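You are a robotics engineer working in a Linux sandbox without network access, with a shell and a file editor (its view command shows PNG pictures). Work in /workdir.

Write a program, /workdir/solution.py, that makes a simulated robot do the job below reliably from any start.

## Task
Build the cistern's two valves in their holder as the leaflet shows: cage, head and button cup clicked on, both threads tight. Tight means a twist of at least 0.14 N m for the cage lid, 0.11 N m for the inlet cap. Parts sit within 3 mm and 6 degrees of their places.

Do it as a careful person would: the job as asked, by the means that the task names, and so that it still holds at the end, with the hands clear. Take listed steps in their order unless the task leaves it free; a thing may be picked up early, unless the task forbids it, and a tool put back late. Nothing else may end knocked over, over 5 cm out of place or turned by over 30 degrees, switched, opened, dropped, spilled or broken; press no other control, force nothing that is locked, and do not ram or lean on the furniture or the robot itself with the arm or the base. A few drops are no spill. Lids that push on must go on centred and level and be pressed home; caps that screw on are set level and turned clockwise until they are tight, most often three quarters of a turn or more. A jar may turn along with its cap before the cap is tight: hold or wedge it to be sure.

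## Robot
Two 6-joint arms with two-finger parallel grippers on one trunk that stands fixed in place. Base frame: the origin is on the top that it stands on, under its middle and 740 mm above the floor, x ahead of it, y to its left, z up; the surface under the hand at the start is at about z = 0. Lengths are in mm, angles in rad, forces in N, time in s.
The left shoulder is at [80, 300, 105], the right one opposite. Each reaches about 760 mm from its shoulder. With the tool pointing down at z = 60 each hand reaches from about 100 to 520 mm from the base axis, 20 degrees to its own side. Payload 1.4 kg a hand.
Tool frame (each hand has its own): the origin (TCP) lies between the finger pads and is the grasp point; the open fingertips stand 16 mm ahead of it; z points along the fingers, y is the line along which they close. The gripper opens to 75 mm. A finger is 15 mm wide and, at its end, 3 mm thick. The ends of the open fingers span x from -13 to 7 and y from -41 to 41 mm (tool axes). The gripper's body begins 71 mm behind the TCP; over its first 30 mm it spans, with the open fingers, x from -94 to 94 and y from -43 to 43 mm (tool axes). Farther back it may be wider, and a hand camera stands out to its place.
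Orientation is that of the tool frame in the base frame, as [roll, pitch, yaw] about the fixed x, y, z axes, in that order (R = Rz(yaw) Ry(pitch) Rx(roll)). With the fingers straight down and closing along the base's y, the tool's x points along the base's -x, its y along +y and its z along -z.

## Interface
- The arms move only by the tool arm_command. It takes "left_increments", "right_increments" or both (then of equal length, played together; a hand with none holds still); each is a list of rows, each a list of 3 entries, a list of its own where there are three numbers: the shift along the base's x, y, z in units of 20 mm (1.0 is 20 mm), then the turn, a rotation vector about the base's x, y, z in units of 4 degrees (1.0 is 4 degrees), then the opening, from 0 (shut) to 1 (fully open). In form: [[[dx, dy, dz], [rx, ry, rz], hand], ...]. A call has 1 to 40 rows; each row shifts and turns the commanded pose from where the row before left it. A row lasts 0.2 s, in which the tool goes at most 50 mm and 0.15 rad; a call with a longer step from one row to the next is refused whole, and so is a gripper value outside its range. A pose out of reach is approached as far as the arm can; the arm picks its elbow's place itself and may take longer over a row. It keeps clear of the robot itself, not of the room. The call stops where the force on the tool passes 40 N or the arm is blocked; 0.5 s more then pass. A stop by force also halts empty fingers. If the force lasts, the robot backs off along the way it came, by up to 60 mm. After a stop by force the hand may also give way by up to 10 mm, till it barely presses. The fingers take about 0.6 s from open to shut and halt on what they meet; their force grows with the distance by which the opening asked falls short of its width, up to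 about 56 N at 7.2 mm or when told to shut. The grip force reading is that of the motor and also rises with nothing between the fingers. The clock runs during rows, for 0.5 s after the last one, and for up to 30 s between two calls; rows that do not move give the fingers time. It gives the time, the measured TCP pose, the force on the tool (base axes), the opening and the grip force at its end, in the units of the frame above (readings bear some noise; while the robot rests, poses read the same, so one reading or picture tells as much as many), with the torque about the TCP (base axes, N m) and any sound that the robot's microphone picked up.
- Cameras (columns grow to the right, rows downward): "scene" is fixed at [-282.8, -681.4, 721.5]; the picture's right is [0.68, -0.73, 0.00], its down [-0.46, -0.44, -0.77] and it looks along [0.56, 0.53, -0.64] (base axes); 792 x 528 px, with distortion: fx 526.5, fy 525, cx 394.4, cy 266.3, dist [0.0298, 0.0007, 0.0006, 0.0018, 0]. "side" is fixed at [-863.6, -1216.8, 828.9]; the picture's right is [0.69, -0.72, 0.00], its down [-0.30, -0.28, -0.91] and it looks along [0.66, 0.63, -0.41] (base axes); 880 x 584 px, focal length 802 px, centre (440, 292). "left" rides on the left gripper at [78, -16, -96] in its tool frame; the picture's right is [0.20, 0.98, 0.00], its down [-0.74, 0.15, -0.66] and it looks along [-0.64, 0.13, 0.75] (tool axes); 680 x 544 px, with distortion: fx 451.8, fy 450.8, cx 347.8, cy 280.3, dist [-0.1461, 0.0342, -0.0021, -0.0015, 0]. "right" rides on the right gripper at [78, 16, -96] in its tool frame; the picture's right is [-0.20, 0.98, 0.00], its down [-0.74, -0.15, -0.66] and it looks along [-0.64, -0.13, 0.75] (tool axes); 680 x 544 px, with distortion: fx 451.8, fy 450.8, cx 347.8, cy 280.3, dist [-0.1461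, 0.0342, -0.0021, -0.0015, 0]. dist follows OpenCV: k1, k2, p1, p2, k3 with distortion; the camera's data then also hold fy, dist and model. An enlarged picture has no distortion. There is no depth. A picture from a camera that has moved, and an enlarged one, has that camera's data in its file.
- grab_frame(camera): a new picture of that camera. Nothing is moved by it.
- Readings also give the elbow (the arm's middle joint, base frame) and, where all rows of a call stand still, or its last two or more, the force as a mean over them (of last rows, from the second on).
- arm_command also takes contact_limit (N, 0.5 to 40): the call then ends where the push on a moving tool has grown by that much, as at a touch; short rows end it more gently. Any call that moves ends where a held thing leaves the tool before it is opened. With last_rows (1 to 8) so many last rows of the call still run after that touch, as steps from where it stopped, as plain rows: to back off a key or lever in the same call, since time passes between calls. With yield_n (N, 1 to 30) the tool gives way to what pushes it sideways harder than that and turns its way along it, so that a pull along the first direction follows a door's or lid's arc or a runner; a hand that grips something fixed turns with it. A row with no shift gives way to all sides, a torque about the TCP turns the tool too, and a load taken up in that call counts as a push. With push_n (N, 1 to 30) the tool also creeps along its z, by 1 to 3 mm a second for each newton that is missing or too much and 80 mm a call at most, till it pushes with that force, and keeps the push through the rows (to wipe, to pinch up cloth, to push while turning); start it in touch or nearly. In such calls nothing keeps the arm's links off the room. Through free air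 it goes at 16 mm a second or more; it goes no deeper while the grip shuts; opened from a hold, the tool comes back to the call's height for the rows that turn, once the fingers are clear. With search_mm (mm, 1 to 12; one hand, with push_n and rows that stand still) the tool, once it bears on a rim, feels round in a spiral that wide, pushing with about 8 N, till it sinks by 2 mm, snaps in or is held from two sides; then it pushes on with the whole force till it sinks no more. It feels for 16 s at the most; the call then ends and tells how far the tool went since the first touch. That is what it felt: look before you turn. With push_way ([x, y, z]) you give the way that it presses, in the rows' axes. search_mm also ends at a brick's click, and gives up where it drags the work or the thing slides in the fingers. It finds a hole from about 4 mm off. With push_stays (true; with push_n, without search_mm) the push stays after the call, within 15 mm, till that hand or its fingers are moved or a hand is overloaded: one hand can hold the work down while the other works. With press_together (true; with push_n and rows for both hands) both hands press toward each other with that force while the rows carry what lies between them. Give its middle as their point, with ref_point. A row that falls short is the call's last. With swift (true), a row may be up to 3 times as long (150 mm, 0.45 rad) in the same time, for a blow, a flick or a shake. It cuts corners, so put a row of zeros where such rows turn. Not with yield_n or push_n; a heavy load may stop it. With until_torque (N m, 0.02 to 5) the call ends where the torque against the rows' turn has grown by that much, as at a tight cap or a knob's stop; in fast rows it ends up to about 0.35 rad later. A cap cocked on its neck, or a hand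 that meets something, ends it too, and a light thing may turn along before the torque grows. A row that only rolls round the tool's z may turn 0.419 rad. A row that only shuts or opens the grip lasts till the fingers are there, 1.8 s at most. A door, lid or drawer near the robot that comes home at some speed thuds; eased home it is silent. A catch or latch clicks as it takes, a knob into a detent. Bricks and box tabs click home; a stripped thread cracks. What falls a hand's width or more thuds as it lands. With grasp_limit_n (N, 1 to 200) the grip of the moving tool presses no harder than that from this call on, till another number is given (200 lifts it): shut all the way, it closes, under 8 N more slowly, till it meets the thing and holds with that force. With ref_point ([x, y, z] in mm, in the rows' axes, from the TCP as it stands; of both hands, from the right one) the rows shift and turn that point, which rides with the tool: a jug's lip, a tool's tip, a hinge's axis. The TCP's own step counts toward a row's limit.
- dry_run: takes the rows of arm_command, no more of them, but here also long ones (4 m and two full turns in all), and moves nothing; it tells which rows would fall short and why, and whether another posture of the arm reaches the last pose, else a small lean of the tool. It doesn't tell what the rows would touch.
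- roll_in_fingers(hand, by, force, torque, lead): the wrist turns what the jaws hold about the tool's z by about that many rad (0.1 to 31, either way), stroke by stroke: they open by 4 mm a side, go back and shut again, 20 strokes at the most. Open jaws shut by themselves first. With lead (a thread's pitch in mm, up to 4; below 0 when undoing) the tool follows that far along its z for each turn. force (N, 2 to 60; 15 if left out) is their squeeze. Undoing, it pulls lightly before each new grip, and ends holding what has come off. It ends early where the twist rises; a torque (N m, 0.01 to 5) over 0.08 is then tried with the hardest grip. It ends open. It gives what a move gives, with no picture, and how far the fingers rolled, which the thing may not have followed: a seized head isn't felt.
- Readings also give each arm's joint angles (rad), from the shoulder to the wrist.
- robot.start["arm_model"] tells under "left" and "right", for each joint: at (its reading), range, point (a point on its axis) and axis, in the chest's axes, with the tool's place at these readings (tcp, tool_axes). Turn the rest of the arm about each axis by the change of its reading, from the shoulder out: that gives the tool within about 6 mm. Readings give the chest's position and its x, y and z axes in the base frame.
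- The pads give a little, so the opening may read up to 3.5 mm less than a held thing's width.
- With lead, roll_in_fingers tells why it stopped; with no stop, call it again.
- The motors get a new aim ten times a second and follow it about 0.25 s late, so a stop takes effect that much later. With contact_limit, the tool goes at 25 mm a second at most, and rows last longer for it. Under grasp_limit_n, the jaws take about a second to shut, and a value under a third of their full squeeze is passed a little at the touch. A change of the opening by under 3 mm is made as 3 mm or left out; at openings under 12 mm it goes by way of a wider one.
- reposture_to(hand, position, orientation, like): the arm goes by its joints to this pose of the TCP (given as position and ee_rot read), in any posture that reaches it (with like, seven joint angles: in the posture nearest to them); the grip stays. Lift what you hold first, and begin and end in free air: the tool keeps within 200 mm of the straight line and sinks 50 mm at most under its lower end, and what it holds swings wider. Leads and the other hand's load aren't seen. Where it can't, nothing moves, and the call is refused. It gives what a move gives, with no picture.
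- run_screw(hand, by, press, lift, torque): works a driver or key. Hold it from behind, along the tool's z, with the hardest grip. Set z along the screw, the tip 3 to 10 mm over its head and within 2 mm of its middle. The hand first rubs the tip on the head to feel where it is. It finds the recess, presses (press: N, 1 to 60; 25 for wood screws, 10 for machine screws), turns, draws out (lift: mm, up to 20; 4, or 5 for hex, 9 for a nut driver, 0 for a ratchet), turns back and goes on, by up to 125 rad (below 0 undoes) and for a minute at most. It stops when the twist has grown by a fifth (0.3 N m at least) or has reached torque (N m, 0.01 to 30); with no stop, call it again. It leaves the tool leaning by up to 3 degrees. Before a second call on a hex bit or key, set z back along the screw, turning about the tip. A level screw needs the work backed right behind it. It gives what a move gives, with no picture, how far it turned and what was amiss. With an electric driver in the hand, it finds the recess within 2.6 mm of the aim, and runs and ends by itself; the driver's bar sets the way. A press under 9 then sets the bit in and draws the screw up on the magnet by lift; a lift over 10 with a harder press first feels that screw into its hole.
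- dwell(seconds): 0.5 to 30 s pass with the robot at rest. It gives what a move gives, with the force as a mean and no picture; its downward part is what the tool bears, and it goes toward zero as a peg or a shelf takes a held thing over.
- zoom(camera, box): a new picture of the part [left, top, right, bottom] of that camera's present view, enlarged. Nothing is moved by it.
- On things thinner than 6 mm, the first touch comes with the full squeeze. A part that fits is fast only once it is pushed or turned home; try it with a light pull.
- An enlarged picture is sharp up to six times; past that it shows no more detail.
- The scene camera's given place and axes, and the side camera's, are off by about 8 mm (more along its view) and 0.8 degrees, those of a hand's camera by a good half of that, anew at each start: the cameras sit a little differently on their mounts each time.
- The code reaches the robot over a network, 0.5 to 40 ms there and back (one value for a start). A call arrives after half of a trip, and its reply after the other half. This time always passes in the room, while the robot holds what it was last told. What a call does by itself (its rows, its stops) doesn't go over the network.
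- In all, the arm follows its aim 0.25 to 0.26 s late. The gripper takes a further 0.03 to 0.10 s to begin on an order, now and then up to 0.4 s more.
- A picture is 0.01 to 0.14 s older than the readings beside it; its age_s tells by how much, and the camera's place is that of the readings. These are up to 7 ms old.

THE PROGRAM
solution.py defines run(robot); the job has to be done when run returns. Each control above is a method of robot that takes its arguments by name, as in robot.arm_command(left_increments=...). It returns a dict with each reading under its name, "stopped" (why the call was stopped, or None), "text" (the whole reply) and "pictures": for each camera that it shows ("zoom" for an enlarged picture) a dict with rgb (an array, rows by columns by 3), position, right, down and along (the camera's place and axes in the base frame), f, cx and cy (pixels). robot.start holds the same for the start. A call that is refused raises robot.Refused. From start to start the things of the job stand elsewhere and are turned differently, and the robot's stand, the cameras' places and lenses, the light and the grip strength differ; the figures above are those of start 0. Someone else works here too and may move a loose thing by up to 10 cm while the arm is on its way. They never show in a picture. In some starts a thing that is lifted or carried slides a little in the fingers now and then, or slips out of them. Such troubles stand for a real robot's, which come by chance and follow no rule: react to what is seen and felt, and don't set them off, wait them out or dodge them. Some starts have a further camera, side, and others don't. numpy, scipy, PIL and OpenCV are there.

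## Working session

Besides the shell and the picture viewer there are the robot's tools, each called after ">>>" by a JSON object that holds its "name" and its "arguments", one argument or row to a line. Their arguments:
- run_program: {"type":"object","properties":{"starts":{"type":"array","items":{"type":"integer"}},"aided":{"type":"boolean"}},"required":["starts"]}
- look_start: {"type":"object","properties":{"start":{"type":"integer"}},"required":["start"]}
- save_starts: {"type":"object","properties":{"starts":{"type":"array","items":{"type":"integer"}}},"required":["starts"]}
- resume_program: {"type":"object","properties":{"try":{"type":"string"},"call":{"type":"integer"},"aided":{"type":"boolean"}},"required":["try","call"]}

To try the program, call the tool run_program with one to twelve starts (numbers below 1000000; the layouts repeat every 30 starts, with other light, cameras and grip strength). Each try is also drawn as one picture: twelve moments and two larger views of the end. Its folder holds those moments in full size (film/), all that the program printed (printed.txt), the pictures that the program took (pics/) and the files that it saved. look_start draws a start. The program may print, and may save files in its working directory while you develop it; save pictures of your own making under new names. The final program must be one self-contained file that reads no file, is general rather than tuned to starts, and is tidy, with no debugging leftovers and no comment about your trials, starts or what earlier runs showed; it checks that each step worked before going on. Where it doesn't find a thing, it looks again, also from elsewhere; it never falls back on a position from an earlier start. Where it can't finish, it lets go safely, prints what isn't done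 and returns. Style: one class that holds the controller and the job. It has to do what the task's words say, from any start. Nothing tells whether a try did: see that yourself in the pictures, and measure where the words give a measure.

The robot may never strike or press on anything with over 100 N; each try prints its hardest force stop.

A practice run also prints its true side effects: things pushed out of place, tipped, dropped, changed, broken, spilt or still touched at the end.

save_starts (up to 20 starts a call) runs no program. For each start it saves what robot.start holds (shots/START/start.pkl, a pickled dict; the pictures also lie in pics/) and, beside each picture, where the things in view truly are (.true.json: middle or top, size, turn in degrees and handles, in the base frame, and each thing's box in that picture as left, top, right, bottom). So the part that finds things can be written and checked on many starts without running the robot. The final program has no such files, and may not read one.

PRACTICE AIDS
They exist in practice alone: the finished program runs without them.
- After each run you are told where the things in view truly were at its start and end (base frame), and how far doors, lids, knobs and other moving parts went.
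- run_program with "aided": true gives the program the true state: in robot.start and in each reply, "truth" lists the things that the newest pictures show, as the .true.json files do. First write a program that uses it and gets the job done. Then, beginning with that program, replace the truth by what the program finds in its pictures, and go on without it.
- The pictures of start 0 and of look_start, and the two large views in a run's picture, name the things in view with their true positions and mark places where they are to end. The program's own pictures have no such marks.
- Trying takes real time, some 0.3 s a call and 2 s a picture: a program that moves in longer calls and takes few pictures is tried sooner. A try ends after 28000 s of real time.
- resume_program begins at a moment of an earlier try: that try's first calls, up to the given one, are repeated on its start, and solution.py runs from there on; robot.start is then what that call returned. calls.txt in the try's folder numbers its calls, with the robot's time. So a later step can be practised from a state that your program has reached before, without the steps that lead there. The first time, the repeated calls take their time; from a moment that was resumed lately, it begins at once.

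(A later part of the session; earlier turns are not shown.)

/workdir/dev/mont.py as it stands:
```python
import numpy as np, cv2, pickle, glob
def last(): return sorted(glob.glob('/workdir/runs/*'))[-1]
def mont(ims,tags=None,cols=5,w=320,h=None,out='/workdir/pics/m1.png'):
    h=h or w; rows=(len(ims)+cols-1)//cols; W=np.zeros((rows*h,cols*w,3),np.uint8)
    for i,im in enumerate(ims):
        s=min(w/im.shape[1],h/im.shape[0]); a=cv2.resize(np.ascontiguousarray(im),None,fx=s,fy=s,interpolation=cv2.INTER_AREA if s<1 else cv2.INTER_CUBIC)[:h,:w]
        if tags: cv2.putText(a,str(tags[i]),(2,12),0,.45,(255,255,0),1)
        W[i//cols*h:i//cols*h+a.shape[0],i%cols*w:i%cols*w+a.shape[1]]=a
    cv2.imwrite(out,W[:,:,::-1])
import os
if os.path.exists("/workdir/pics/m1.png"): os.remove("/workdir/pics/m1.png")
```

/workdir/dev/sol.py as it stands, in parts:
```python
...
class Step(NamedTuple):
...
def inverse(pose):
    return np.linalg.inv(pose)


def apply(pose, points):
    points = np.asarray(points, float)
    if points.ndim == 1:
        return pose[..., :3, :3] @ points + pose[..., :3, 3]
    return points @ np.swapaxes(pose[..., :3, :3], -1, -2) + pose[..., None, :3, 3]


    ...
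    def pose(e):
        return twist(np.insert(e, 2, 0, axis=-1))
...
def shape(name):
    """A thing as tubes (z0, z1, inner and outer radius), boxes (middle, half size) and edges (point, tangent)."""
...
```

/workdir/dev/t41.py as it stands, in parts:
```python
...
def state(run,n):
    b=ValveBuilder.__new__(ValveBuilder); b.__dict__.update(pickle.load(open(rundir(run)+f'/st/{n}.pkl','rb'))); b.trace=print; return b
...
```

View /workdir/pics/m1.png

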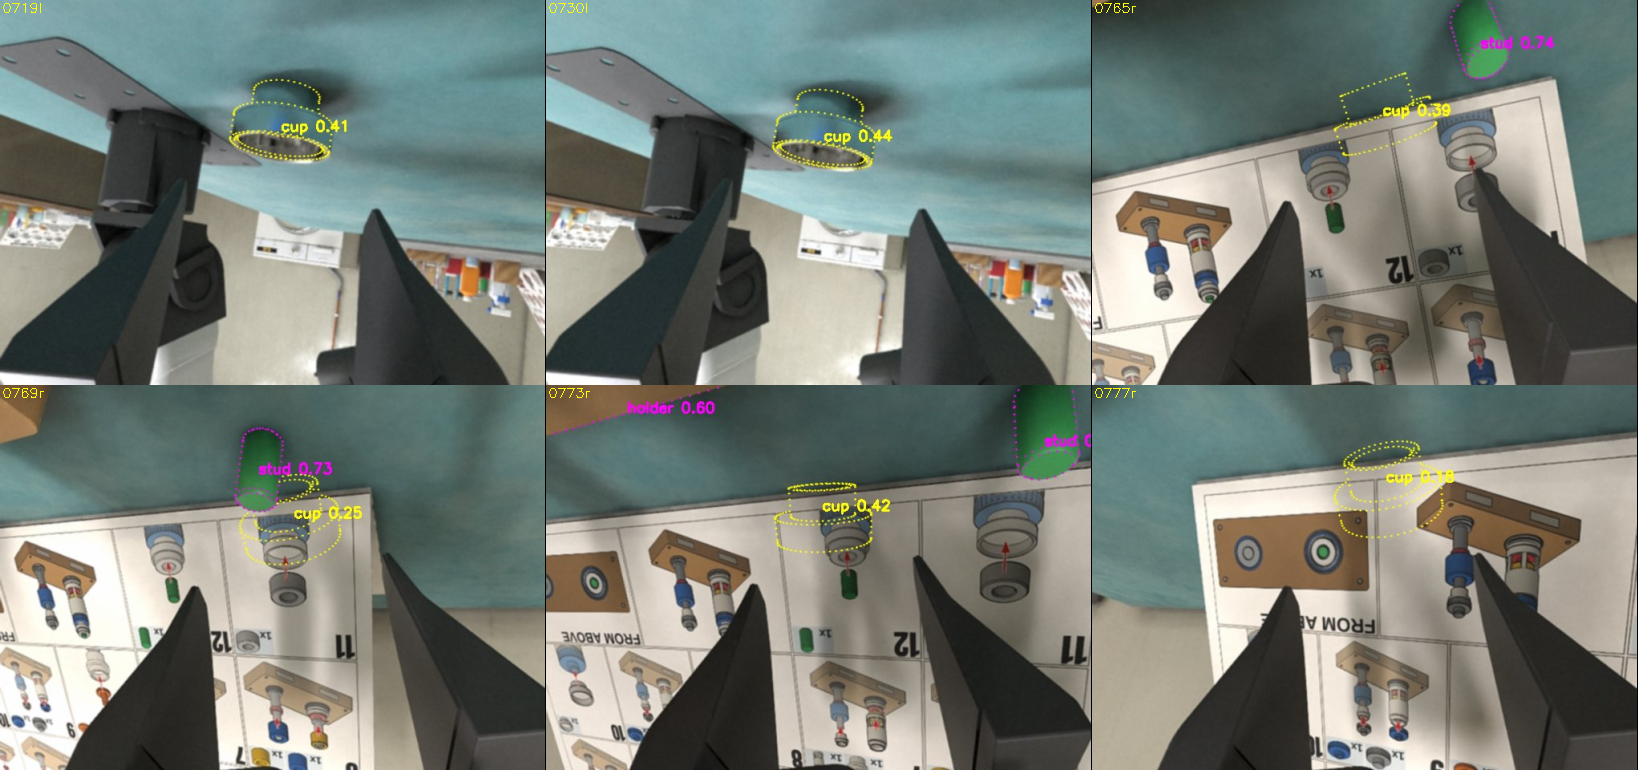

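```bash
cd /workdir; sed -n '/    def fit_near/,/    def find_leaflet/p' src/5_see.py; sed -n '/^def quality/,/^def best_spin/p' src/3_more.py
```

```text
    def fit_near(self, view, name, pose, doubt, loose=False):
        tilt = .2 if loose else .015 + doubt / 800
        sigma = (tilt, tilt, .2 if loose or shape(name).period else tilt, doubt, doubt, 8 if loose else doubt / 2)
        return fit_shape(view, name, pose, shift(apply(pose, shape(name).middle)), sigma, self.obstacles())

    def fit_afresh(self, view, name, pose, doubt, loose):
        """Fits a thing whose pose is only roughly known."""
        fit = self.fit_near(view, name, pose, doubt, loose)
        if fit and loose and .25 < quality(fit) < .8:
            pivots = shift(0, 0, np.array([.23, .5, .9]) * shape(name).height)[:, None]
            tilts = twist(np.mgrid[-.3:.31:.03, -.3:.31:.03].reshape(2, -1).T @ np.eye(2, 6))
            poses = (fit.pose @ pivots @ tilts @ inverse(pivots)).reshape(-1, 4, 4)
            score = rank_poses(view, name, poses, matching(view, name))
            for _ in range(3):
                start = poses[score.argmax()]
                score[norm(poses[:, :3, 2] - start[:3, 2]) < .12] = 0
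                fit = max(fit, self.fit_near(view, name, start, doubt, loose) or fit, key=quality)
            fit = best_fit(lambda start: self.fit_near(view, name, start, doubt, loose), view, fit.pose, (), (-12, -6, 6, 12))
        if fit and name in PEGS and quality(fit) > .4:
            fit = best_spin(lambda start: self.fit_near(view, name, start, 5, loose), fit)
        return fit

    def track(self, view, thing):
        """Fits a known thing where it is expected."""
        name, pose, model, doubt = thing.name, thing.pose, shape(thing.name), self.doubt(view)
        if not thing.hits and name not in self.built:
            doubt = 16
        points = apply(inverse(view.pose) @ pose, model.edges[::9, :3])
        within = pixels_at(view.fingers.view(np.uint8), project(view, points), 2) < 2
        if not (within & (points[:, 2] > 60) & (points[:, 2] < 1.3 * view.f)).any():
            return None
        if doubt > 6:
            steps = np.mgrid[-doubt:doubt + .1:2, -doubt:doubt + .1:2].reshape(2, -1).T
            poses = shift(steps @ view.pose[:3, :2].T) @ pose
            score = rank_poses(view, name, poses, matching(view, name))
            pose = poses[(score - .003 * norm(steps)).argmax()]
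        fit, loose = self.fit_near(view, name, pose, doubt), may_lean(name, pose)
        if fit and name not in self.built and (not thing.hits or loose and quality(fit) < SURE):
            fit = max(fit, self.fit_afresh(view, name, pose, max(doubt, 8), loose) or fit, key=quality)
        return fit

    def follow(self, view):
        """Measures the known things anew; gives the fits, good or bad, by name."""
        fits, waiting = {}, list(self.known.values())
        for needed in (FOUND, TRACKED)[self.doubt(view) < 6:]:
            count = len(self.sightings)
            for thing in waiting:
                fits[thing.name] = fit = self.track(view, thing)
                if fit and quality(fit) >= needed:
                    if quality(fit) > FOUND and needed < FOUND and norm(fit.pose[:3, 2] - thing.pose[:3, 2]) > .08:
                        thing = self.known[thing.name] = self.add_thing(thing.name, fit.pose, LOOSE)
                    self.add_sighting(view, thing, fit)
            waiting = [thing for thing in waiting if fits[thing.name] and quality(fits[thing.name]) < needed]
            if len(self.sightings) > count:
                self.adjust(view)
        return {name: fit for name, fit in fits.items() if fit}

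    def forget(self, name, mistrust=False):
        """A thing is no longer where it was; the place is still kept off until it is found again. If what was seen
        there is mistrusted, only a sure sighting will bring it back."""
        self.last_seen[name] = self.known.pop(name)
        self.decoys += [self.last_seen[name]] * mistrust
        self.suspect(self.last_seen[name].pose[:3, 3], 150, 4)

    def missing(self):
        return [name for name in ('holder', *BLOCKS, *PARTS)
                if name not in self.known and not (self.held and self.held.name == name)]

    def observe(self, hand):
        """Takes a picture, measures the known things in it anew and searches it for the missing ones."""
        view = self.take_view(hand)
        view.fits = self.follow(view)
        for name, fit in view.fits.items():
            if fit.share > .7 and quality(fit) < .35 and name not in ('holder', *self.built) and view.shot.index is not None:
                self.known[name].misses += 1 + (fit.filled < .15)
                if self.known[name].misses > 1:
                    self.forget(name)
        if not self.held:
            for group in (['holder'], BLOCKS, PARTS):
                self.search(view, [name for name in self.missing() if name in group])
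        return view

    def proposals(self, view, name, match, state, level):
        """The poses, resting on a level face, that best explain the matching pixels."""
        model, rest = shape(name), shift(0, 0, level) @ rests(name)[state]
        tilted = abs(rest[2, 2]) < .99
        big = model.colour == 'wood' or tilted and model.height > 60
        pixels = np.mgrid[0:match.shape[1]:8 if big else 4, 0:match.shape[0]:8 if big else 4].reshape(2, -1).T
        size = int(min(model.radius, 12 if big else 30) * 2.5)
        pixels = pixels[cv2.blur(np.nan_to_num(match), (size, size))[pixels[:, 1], pixels[:, 0]] > (.4 if big else .1)]
        rays = np.c_[(pixels - view.centre) / view.f, np.ones(len(pixels))] @ view.pose[:3, :3].T
        depth = (apply(rest, model.middle)[2] - view.pose[2, 3]) / np.minimum(rays[:, 2], -1e-6)
        spots = (view.pose[:3, 3] + rays * depth[:, None])[(depth > 80) & (depth < 600)] * (1, 1, 0)
        spots = spots[self.on_table(spots)]
        if level:
            spots = spots[(abs(apply(inverse(self.known['holder'].pose), spots)[:, :2]) < (60, 140)).all(1)]
        cells = np.rint(spots / (12 if name == 'holder' else 5 if big else 2))
        spots = spots[np.unique(cells @ (1e4, 1, 0), return_index=True)[1]]
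        angles = np.radians(np.arange(-70, 71, 5) if name == 'holder' else np.arange(0, 90, 10) if name in BLOCKS
                            else np.arange(0, 360, 7.5 if big else 20) if tilted else [0])
        poses = (shift(spots[::len(spots) * len(angles) // 30000 + 1])[:, None] @ (turn('z', angles) @ rest)).reshape(-1, 4, 4)
        score = rank_poses(view, name, poses, match) if len(poses) else np.zeros(1)
        for _ in range(6 if name == 'holder' else 3):
            if score.max() < .3:
                break
            pose = poses[score.argmax()]
            middle = apply(pose, model.middle)
            score[(norm(apply(poses, model.middle) - middle) < min(model.radius, 30)) & (poses[:, :3, 2] @ pose[:3, 2] > 0)] = 0
            if big:
                x, y, angle = np.mgrid[-8:8.1:2, -8:8.1:2, -.08:.081:.02].reshape(3, -1)
                nearby = shift(middle) @ shift(x, y, 0) @ turn('z', angle) @ shift(-middle) @ pose
                pose = nearby[rank_poses(view, name, nearby, match).argmax()]
            yield pose

    def on_table(self, spots):
        """Which spots lie where the job's things can be."""
        ok = (spots[:, 0] > -20) & (spots[:, 0] < 900) & (abs(spots[:, 1]) < 850)
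        if 'holder' in self.known:
            spots = apply(inverse(self.known['holder'].pose), spots)
            ok &= (abs(spots[:, 1]) < 620) & (spots[:, 0] > -480) & (spots[:, 0] < 385)
        if self.leaflet:
            x, y, _ = apply(inverse(self.leaflet.place), spots).T
            ok &= (x < 5) | (abs(y) > LEAFLET_WIDTH / 2)
        return ok

    def search(self, view, names):
        """Looks for things whose place is not known and notes those that match well."""
        unknown = view.fingers.astype(np.uint8)
        for thing in self.known.values():
            points = apply(inverse(view.pose) @ thing.pose, shape(thing.name).edges[::5, :3])
            if points[:, 2].min() > 30 and (thing.name in PARTS or set(names) & set(BLOCKS)):
                cv2.fillConvexPoly(unknown, np.int32(cv2.convexHull(np.float32(project(view, points)))), 1)
        fits = []
        for name in names:
            match = colour_map(view, shape(name).colour) * (1 - unknown)
            if name != 'holder':            # floor, wall and furniture are broader than any part
                small = cv2.resize(np.uint8(match > .5), None, fx=.25, fy=.25, interpolation=cv2.INTER_NEAREST)
                broad = cv2.morphologyEx(small, cv2.MORPH_OPEN, np.ones((45, 45), np.uint8), borderValue=0)
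                match *= 1 - cv2.resize(broad, match.shape[::-1], interpolation=cv2.INTER_NEAREST)
            if match.sum() < 150:
                continue
            match = np.where(unknown, np.float32('nan'), match)
            astray = name in self.astray
            states = [state for state in rests(name)
                      if astray or state == 'upright' or state != 'upside down' and shape(name).height > 100]
            for state, level in product(states, (0, HOLDER_TOP)[:1 + astray]):
                for pose in self.proposals(view, name, match, state, level):
                    fit = self.fit_afresh(view, name, pose, self.doubt(view), may_lean(name, pose))
                    if not fit or quality(fit) < TRACKED:
                        continue
                    fit.state, fit.level, middle = state, level, apply(fit.pose, shape(name).middle)
                    strict = name == 'holder' or shape(name).height > 100 and not astray or any(
                        decoy.name == name and norm((decoy.pose - fit.pose)[:3, 3]) < 30 for decoy in self.decoys)
                    if quality(fit) * min(1, .3 + fit.share) >= (SURE if strict else FOUND) and (fit.free > .25 or level):
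                        fits.append(fit)
                    elif not any(hint.name == name and norm(hint.spot - middle) < 50 for hint in self.hints):
                        self.hints.append(SimpleNamespace(name=name, spot=middle, worth=quality(fit)))
        taken = []
        for fit in sorted(fits, key=lambda f: -quality(f) - .001 * shape(f.name).height):
            hull = cv2.convexHull(np.float32(fit.uv))
            if fit.name in self.known or any(cv2.intersectConvexConvex(hull, other)[0] > .6 * cv2.contourArea(hull)
                                             for other in taken):
                continue
            taken.append(hull)
            self.known[fit.name] = thing = self.add_thing(fit.name, fit.pose, LOOSE)
            self.last_seen.pop(fit.name, None)
            self.hints = [hint for hint in self.hints if hint.name != fit.name]
            x, y, _ = apply(fit.pose, shape(fit.name).middle)
            rest = unspun(shift(x, y, fit.level) @ heading(fit.pose) @ rests(fit.name)[fit.state], fit.pose)
            if norm(change(rest, fit.pose)[:3]) < .16:
                thing.prior, thing.sigma = rest, LYING if abs(rest[2, 2]) < .99 else ON_PEG if fit.name in PEGS else STANDING
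            self.add_sighting(view, thing, fit)
        if taken:
            self.adjust(view)

    def seen_bare(self, points):
        """For points on the table: has a picture of the survey shown the bare table there?"""
        bare = np.zeros(len(points), bool)
        for glimpse in self.glimpses:
            self.place_view(glimpse)
            near = apply(inverse(glimpse.pose), points)
            bare |= pixels_at(glimpse.bare, project(glimpse, near), False) & (near[:, 2] > 30) & (norm(near) < 650)
        return bare

    def find_leaflet(self):
def quality(fit):
    """How well a fit matches, from 0 to 1."""
    colour = fit.filled * (1 - .6 * fit.spilled)
    return (.6 * fit.rim + .4 * fit.creases) * min(1, .4 + colour) * min(1, 1.3 - .1 * fit.strain)


def best_fit(fit_from, view, pose, across, along=()):
    """The fit from a pose or, unless that is sure, the best from starts beside it: by so many mm across the view and
    along the thing's axis."""
    fit = fit_from(pose)
    if quality(fit) < SURE if fit else len(along):
        moves = [side * r * way for r in across for way in view.pose[:3, :2].T for side in (-1, 1)]
        moves += [r * pose[:3, 2] for r in along]
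        fit = max(filter(None, [fit, *(fit_from(shift(move) @ pose) for move in moves)]), key=quality, default=None)
    return fit


def best_spin(fit_from, fit):
```

```bash
cd /workdir; sed -n '/^def matching/,/^def fit_fingers/p' src/2_shapes.py
```

```text
def matching(view, name):
    """For each pixel, how surely it has the colour of that thing; NaN on the fingers."""
    return np.where(view.fingers, np.float32('nan'), colour_map(view, shape(name).colour))


def project(view, points):
    """Pixels of points given in the camera's frame."""
    return points[..., :2] / np.maximum(points[..., 2:], 1) * view.f + view.centre


def pixels_at(image, uv, outside):
    x, y = np.moveaxis((uv + .5).astype(np.int32), -1, 0)
    rows, columns = image.shape
    within = (x > 2) & (y > 2) & (x < columns - 3) & (y < rows - 3)
    return np.where(within, image[y * within, x * within], outside)


def find_edges(view, uv, across, reach, colour=None, rim=None):
    """Distance along 'across' from each pixel to the likeliest edge within reach, and that edge's strength.
    On a silhouette, edges with the colour inside and not outside are preferred."""
    steps = np.arange(-reach - 1.5, reach + 1.6, .5)
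    spots = (uv[:, None] + across[:, None] * steps[:, None]).astype(np.float32)
    along = (across[:, None, ::-1] * (1.5, -1.5)).astype(np.float32)
    strip = sum(cv2.remap(view.image, spots + k * along, None, cv2.INTER_LINEAR, borderMode=cv2.BORDER_REPLICATE)
                for k in (-1, 0, 1)) / 3
    slope, steps = norm(strip[:, 4:] - strip[:, :-4]) / 2, steps[3:-3]
    peak = (slope[:, 1:-1] >= slope[:, :-2]) & (slope[:, 1:-1] > slope[:, 2:])
    score = np.sqrt(slope[:, 1:-1]) * peak * np.exp(-(steps / reach) ** 2)
    if colour is not None:
        inner, outer = (pixels_at(colour_map(view, colour), spots[:, 3:-3] + k * across[:, None], .5) for k in (-2, 2))
        score *= np.where(rim[:, None], (.2 + inner) * (1.3 - outer), 1)
    best, rows = score.argmax(1), np.arange(len(uv))
    a, b, c = (slope[rows, best + k] for k in range(3))
    found = score.max(1) > 0
    return (steps[best] + .25 * (a - c) / np.minimum(a - 2 * b + c, -1e-6)) * found, b * found


def edge_slopes(view, points, normals):
    """For edge points in the camera's frame: their pixels, the picture's direction across each edge, and how many
    pixels it moves that way for each mm that the point moves."""
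    uv = project(view, points)
    normals = unit(normals - unit(points) * (normals * unit(points)).sum(1)[:, None])
    across = unit(normals[:, :2])
    return uv, across, np.c_[across, -(across * points[:, :2]).sum(1) / points[:, 2]] * view.f / points[:, 2:]


def finger_corners(opening):
    return np.array([[[(front, side * (opening / 2 + inner), z), (front, side * (opening / 2 + outer), z),
                       (back, side * (opening / 2 + outer), z), (back, side * (opening / 2 + inner), z)]
                      for z, front, back, inner, outer in FINGER] for side in (-1, 1)])


def finger_mask(view, tool, opening):
    """The pixels that the fingers cover; 'tool' is the tool's pose in the camera's frame."""
    mask = np.zeros(view.hue.shape, np.uint8)
    for finger in project(view, apply(tool, finger_corners(opening))):
        for a, b in zip(finger, finger[1:]):
            cv2.fillConvexPoly(mask, np.int32(cv2.convexHull(np.float32(np.r_[a, b])) * 16), 1, shift=4)
    return mask


def fit_fingers(view, tool, opening):
```

```bash
cd /workdir/dev; export OMP_NUM_THREADS=1; sed -n '/^def fit_shape/,/^def rank_poses/p' ../src/2_shapes.py; sed -n '/^def colour_map/,/^def matching/p' ../src/2_shapes.py;  python - <<'EOF'
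from mont import *
import glob,re
fs=[];ts=[]
for d in sorted(glob.glob('/workdir/runs/04[6-9]*')):
    for l in open(d+'/out.txt'):
        if ('does not look' in l or 'no longer' in l) and 'cup' not in l:
            g=glob.glob(d+'/v/%04d*.jpg'%int(l.split()[0]))
            if g: fs.append(g[0]); ts.append(d[-11:]+' '+l.split()[0]+l.split()[3]+' '+l.split()[6])
print(ts)
mont([cv2.imread(f)[:480,:,::-1] for f in fs[-20:]],ts[-20:],5,330,233)
EOF
```

```text
def fit_shape(view, name, pose, frame, sigma, others, slack=2.5, squash=np.eye(4)):
    """Fits a thing's edges to the picture, from a pose that is right to within the slack. The thing may leave that
    pose by about sigma: turns and shifts along the axes of 'frame'. Gives the pose, how well it matches and what the
    picture alone tells about it, or None where too little of it shows."""
    model, camera, prior, e = shape(name), inverse(view.pose) @ squash, pose, np.zeros(6)
    others = in_line(view, name, pose, others)
    pixel = norm(apply(camera @ pose, model.middle)) / view.f
    stiffness, colour = 1 / np.square(sigma), model.colour if model.colour != 'chrome' else None
    for i, r in enumerate(r for r in (25, 18, 13, 9, 6, 4, 3, 2, 2) if r <= max(9, 1.2 * slack / pixel)):
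        if i % 2 == 0:
            points, normals, rim = outline(name, apply(inverse(pose), view.pose[:3, 3]), int(2.5 * pixel + .5) or 1)
            seen = ~hidden(view, apply(pose, points), others)
            share = seen.mean() if len(seen) else 0
            points, normals, rim = points[seen], normals[seen], rim[seen]
            if rim.sum() < 12:
                return None
        relative = camera @ pose
        uv, across, slope = edge_slopes(view, apply(relative, points), normals @ relative[:3, :3].T)
        offset, strength = find_edges(view, uv, across, r, colour, rim)
        weight = np.minimum(strength / 10, 1) ** 2 / (1 + (offset / (.45 * r)) ** 2) ** 2
        weight *= np.where(rim | (r < 4.5) | (colour is None), 1, .2)
        slope = slope @ relative[:3, :3]
        jacobian = np.c_[np.cross(points, slope), slope]
        information, pull = jacobian.T * weight @ jacobian, jacobian.T * weight @ offset
        carry, measured = adjoint(inverse(pose) @ frame), pose
        e = e + np.linalg.solve(carry.T @ information @ carry / r + np.diag(stiffness), carry.T @ pull / r - stiffness * e)
        pose = frame @ twist(e) @ inverse(frame) @ prior
    sharp = np.minimum(strength / 4, 1) * np.exp(-(offset / max(1.3, .45 / pixel)) ** 2)
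    inner, outer = (pixels_at(colour_map(view, model.colour), uv + k * across / pixel, .5) for k in (-1.5, 1.5))
    filled = inner[points[:, 2] > model.height - 3] if model.colour == 'chrome' else inner[rim]
    around = pixels_at(colour_map(view, 'table'), uv + 3 * across / pixel, .5)
    return SimpleNamespace(name=name, pose=pose, share=share, strain=norm(e / sigma), uv=uv, free=around[rim].mean(),
                           rim=sharp[rim].mean(), creases=sharp[~rim].sum() / max(1, (~rim).sum()),
                           filled=filled.sum() / max(1, len(filled)), spilled=outer[rim].mean(),
                           relative=inverse(view.pose) @ measured, information=information, pull=pull)


def rank_poses(view, name, poses, match):
def colour_map(view, colour):
    """For each pixel, how surely it has that colour."""
    if colour not in view.colours:
        match = hue_tables()['plain' if colour in BRIGHTNESS else colour].ravel()[view.hue]
        if colour in BRIGHTNESS:
            low, high = BRIGHTNESS[colour]
            match *= np.clip((view.light - low) / .2 + .5, .35, 1) * np.clip((high - view.light) / .2 + .5, 0, 1)
        view.colours[colour] = match
    return view.colours[colour]


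def matching(view, name):
['/046_start3 82riser no', '/046_start3 308tube not', '/046_start3 455cage not', '/046_start4 85riser not', '048_start23 282seal no', '048_start25 299float not', '/048_start6 230seat no', '/049_start1 58gasket not', '/049_start1 117riser no', '/049_start1 120riser no', '049_start14 162ring no', '049_start16 20gasket no', '049_start16 390cage not', '049_start18 86riser not', '049_start18 493cage not', '/049_start6 334seal not', '/049_start6 344seal not', '/049_start6 388seal no', '/049_start6 391seal no']
```

View /workdir/pics/m1.png

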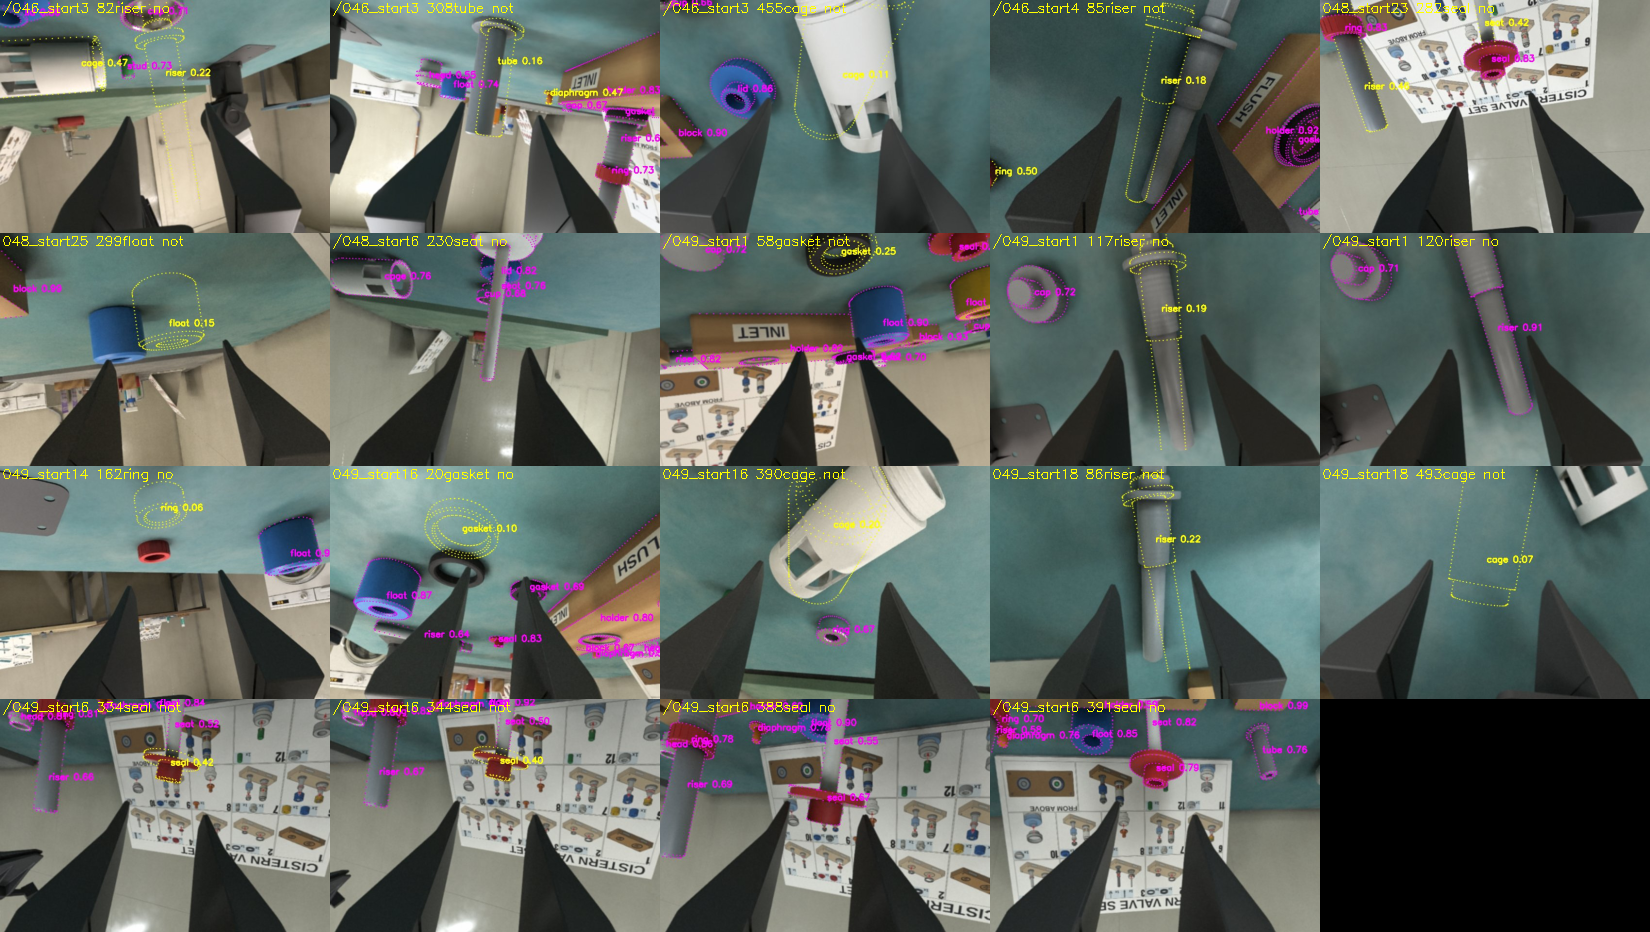

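```bash
cd /workdir/dev; export OMP_NUM_THREADS=1; cat t41.py | head -20; sed -n '/def find_leaflet/,/def grip_frame/p' ../src/5_see.py | head -40; python - <<'EOF'
from t41 import *
for n in (765,769,773,777):
    b=state('049_start14',n-1); t=b.known.get('button cup')
    if t: print(n,t.quality,t.hits,apply(inverse(b.known['holder'].pose@b.leaflet.place)@t.pose,shape('button cup').middle).round(),t.pose[:3,2].round(2))
EOF
sed -n '/def suspect/,/def make_way/p' ../src/5_see.py
```

```text
from replay import *
def state(run,n):
    b=ValveBuilder.__new__(ValveBuilder); b.__dict__.update(pickle.load(open(rundir(run)+f'/st/{n}.pkl','rb'))); b.trace=print; return b
if __name__=='__main__':
    for n in (29,31,33,36,185,192):
        b=state('041_start4',n)
        for h in HANDS:
            q=b.posture(h); fr=links(h,q)
            m,t,_=b.spheres(h,q[None],[b.width(h)]); g=sphere_gaps(m,t[:,3],b.room(h),100)[0]
            print(n,h,q,'elbow',fr[1][:3,3].round(),'wrist',fr[2][:3,3].round(),fr[3][:3,3].round(),'tcp',fr[4][:3,3].round(),'gap %.0f'%g.min(),m[0,g.argmin()].round())
    print(b.known['holder'].pose[:3,3],b.known['height ring'].pose[:3,3])
    def find_leaflet(self):
        """Places the leaflet behind the holder by the outline that its foot leaves on the bare table."""
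        cells = np.mgrid[40:340:4, -400:400:4, 0:1].reshape(3, -1).T
        bare = self.seen_bare(apply(self.known['holder'].pose, cells)).reshape(75, 200)
        x, y, angle = np.mgrid[112:225:4, -108:109:6, -.21:.211:.03].reshape(3, -1)
        places, score = shift(x, y, 0) @ turn('z', angle), 0
        for inward, weight in ((-7, 1), (7, -2)):
            half = LEAFLET_WIDTH / 2 - inward
            foot = [(inward, y, 0) for y in np.linspace(-half, half, 22)]
            foot += [(x, side * half, 0) for x in (12, 22, 32, 42) for side in (-1, 1)]
            i, j = np.moveaxis(np.rint((apply(places, foot)[..., :2] - (40, -400)) / 4).astype(int), -1, 0)
            score = score + weight * bare[np.clip(i, 0, 74), j].mean(1)
        likely = places[score > score.max() - .05]
        if score.max() > .5 and np.ptp(likely[:, 0, 3]) < 17 and np.ptp(likely[:, 1, 3]) < 25:
            self.leaflet = SimpleNamespace(place=shift(likely[:, :3, 3].mean(0)) @ turn('z', likely[:, 1, 0].mean()))

    def grip_frame(self):
765 0.7145797065804258 2 [-17. 118.  21.] [ 0.8  -0.03  0.6 ]
769 0.6685077854411018 1 [-17. 171.  22.] [ 0.83 -0.03  0.56]
773 0.6166034096801208 1 [-13.  78.  21.] [ 0.84 -0.02  0.55]
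777 0.6673680910970214 1 [-15. -67.  28.] [ 0.88 -0.02  0.48]
    def suspect(self, spot, radius, weight):
        """Makes the table around a spot more worth a look, and all the rest of it a little."""
        self.unseen += weight * (.01 + np.exp(-(norm((CELLS - spot)[:, :2]) / radius) ** 2))

    def worth(self):
        """How much a look at each of the table's cells may bring."""
        weight = self.unseen * self.on_table(CELLS)
        if 'holder' not in self.known:
            return weight * (.2 + (abs(CELLS[:, 0] - 400) < 120) * (abs(CELLS[:, 1]) < 500))
        x, y, _ = apply(inverse(self.known['holder'].pose), CELLS).T
        weight *= .1 + (abs(y) < 470) * (x > -350) * (x < 190)
        taken = pack([s for thing in self.known.values() for s in solids_of(thing.name, thing.pose)] + STAND)
        weight *= sphere_gaps(CELLS, 0, taken, table=False) > 5
        return weight if self.leaflet else weight + .3 * (abs(x - 150) < 60) * (abs(y) < 300)

    def survey(self, needed, views):
        """Looks over the table, with a closer look at what seems to be a missing thing, until the needed ones are
        found. Meanwhile the hands stay higher than any part that is still missing."""
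        for _ in range(views):
            missing, pools = self.missing(), self.viewpoints
            if self.leaflet and not set(needed) & set(missing):
                return
            weight = self.worth()
            hint = max((h for h in self.hints if h.name in needed and h.worth), key=lambda h: h.worth, default=None)
            if hint and self.leaflet and len(missing) < 5:
                hint.worth = 0
                weight += 20 * np.exp(-(norm((CELLS - hint.spot)[:, :2]) / 60) ** 2)
                pools = {hand: self.viewpoints_for(hand, hint.spot) for hand in HANDS}
            height = max(shape(name).height for name in ['holder', *missing]) + 2
            cells = np.argsort(-weight * self.rng.uniform(.3, 1, len(weight)))[:700]
            costs = {hand: -self.gain(hand, pools[hand], height + 22, CELLS[cells], weight[cells]) for hand in HANDS}
            hand = min(HANDS, key=lambda h: np.sort(costs[h])[3] * (1 + self.rng.uniform(0, .2)))
            slab = [solid(shift(500, 0, 0), 370, 1000, 0, height)]
            above = self.gap(hand, self.posture(hand)[None], [self.width(hand)], pack(slab))[0] > 0
            self.take_post(hand, pools[hand].q, costs[hand], slab, slab * int(above))
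            view = self.observe(hand)
            self.unseen *= 1 - coverage(view.pose[None], CELLS)[0] * np.where(hidden(view, CELLS, self.obstacles()), .2, .85)
            if not self.leaflet:
                bare = cv2.blur(colour_map(view, 'table') * (abs(view.light) < .7), (5, 5)) > .7
                self.glimpses.append(SimpleNamespace(shot=view.shot, f=view.f, centre=view.centre, bare=bare & ~view.fingers))
                if 'holder' in self.known:
                    self.find_leaflet()

    def gain(self, hand, pool, height, cells, weight):
        """How much of the weighted cells a sample of the viewpoints above that height shows, for the way there."""
        gain = np.full(len(pool.q), -np.inf)
        some = self.rng.permutation(np.flatnonzero(pool.low > height))[:1500]
        shown = coverage(pool.cameras[some], cells)
        best = np.argsort(-shown @ weight)[:300]
        some, shown = some[best], shown[best]
        i, j = np.nonzero(shown)
        for thing in self.obstacles():
            if thing.name not in PARTS:
                back = inverse(thing.pose)
                shown[i, j] *= ~blocks_rays(thing.name, apply(back, cells[j]), apply(back, pool.cameras[some[i], :3, 3]), -8)
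        gain[some] = shown @ weight / (1 + travel_distance(pool.q[some], self.posture(hand)) / 3000)
        return gain

    def make_way(self, hand, tools, spot, radius=25, square=False):
```

```bash
cd /workdir/runs; tail -12 049_start15/out.txt | cut -c1-200; sed -n '/^def find_path/,/^def wall_at/p' ../src/3_more.py; sed -n '/    def take_post/,/    def suspect/p' ../src/5_see.py
```

```text
                            ~~~~~~~~~~~~~~~~^^^^^^
  File "solution.py", line 2245, in build_in
    self.find(name)
    ~~~~~~~~~^^^^^^
  File "solution.py", line 2175, in find
    if self.check(name):
       ~~~~~~~~~~^^^^^^
  File "solution.py", line 2131, in check
    place = unspun(self.place_of(name), self.last_seen[name].pose)
                                        ~~~~~~~~~~~~~~^^^^^^
KeyError: 'flush seal'

def find_path(gap, start, goal, margin, rng):
    """Postures from start to goal whose straight links keep the margin, or less near cramped ends; None if none is
    found. Two trees grow towards each other, and the path is then shortened."""
    ends = gap(np.array([start, goal])) - 1

    def reach(a, b):
        qs = np.linspace(a, b, int(travel_distance(a, b) / 12) + 2)
        near = [end + .12 * travel_distance(qs, q) for end, q in zip(ends, (start, goal))]
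        blocked = np.flatnonzero(gap(qs) < np.minimum(np.minimum(*near), margin))
        return (qs[max(blocked[0] - 2, 0)], False) if len(blocked) else (b, True)

    def grow(tree, target):
        branch = min(tree, key=lambda path: travel_distance(path[-1], target))
        tip, arrived = reach(branch[-1], target)
        if arrived or travel_distance(tip, branch[-1]) > 15:
            tree.append(branch + [tip])
        return tree[-1], arrived

    if reach(start, goal)[1]:
        return [start, goal]
    trees = [[start]], [[goal]]
    for i in range(300):
        target = start + rng.uniform() * (goal - start)
        target[:6] = np.clip(rng.normal(target[:6], min(.25 + i / 100, .9)), JOINT_MIN + .08, JOINT_MAX - .08)
        own, _ = grow(trees[i % 2], target)
        other, met = grow(trees[1 - i % 2], own[-1])
        if met:
            path = (own + other[-2::-1])[::-1 if i % 2 else 1]
            break
    else:
        return None
    for _ in range(12):
        i, j = sorted(rng.choice(len(path) - 1, 2, replace=False))
        a, b = (path[k] + rng.uniform() * (path[k + 1] - path[k]) for k in (i, j))
        if reach(a, b)[1]:
            path[i + 1:j + 1] = [a, b]
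    short = [0]
    while short[-1] < len(path) - 1:
        short.append(next(k for k in range(len(path) - 1, short[-1], -1)
                          if k == short[-1] + 1 or reach(path[short[-1]], path[k])[1]))
    return [path[k] for k in short]


# ---------------------------------------------------------------- ways to hold a part

SPINS = np.radians(np.arange(0, 360, 15))
LIFT, ABOVE = 45, 25        # a part is lifted this far, and carried to this far above where it meets its place
RELEASE = 11                # the fingers open by this much to let go


def clockwise_room(free):
    """For each spin, how many steps of SPINS it can be turned clockwise through free ones (8 at most)."""
    return np.cumprod([np.roll(free, k, -1) for k in range(1, 9)], 0).sum(0)


def wall_at(name, height):
    def take_post(self, hand, q, cost, keep_off=(), on_the_way=(), suits=lambda q: True):
        """Goes to the posture of the lowest cost that suits and has room and a free path."""
        room, tried = self.room(hand, keep_off), 0
        order = np.argsort(cost)[:np.isfinite(cost).sum()]
        for first in range(0, len(order), 200):
            some = q[order[first:first + 200]]
            for goal in islice(filter(suits, some[self.gap(hand, some, np.full(len(some), 4), room) > 22]), 2):
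                try:
                    return self.travel(hand, goal, 4, on_the_way)
                except Setback:
                    tried += 1
                    if tried > 4:
                        raise
        raise Setback('there is no free place to look from')

    def suspect(self, spot, radius, weight):
```

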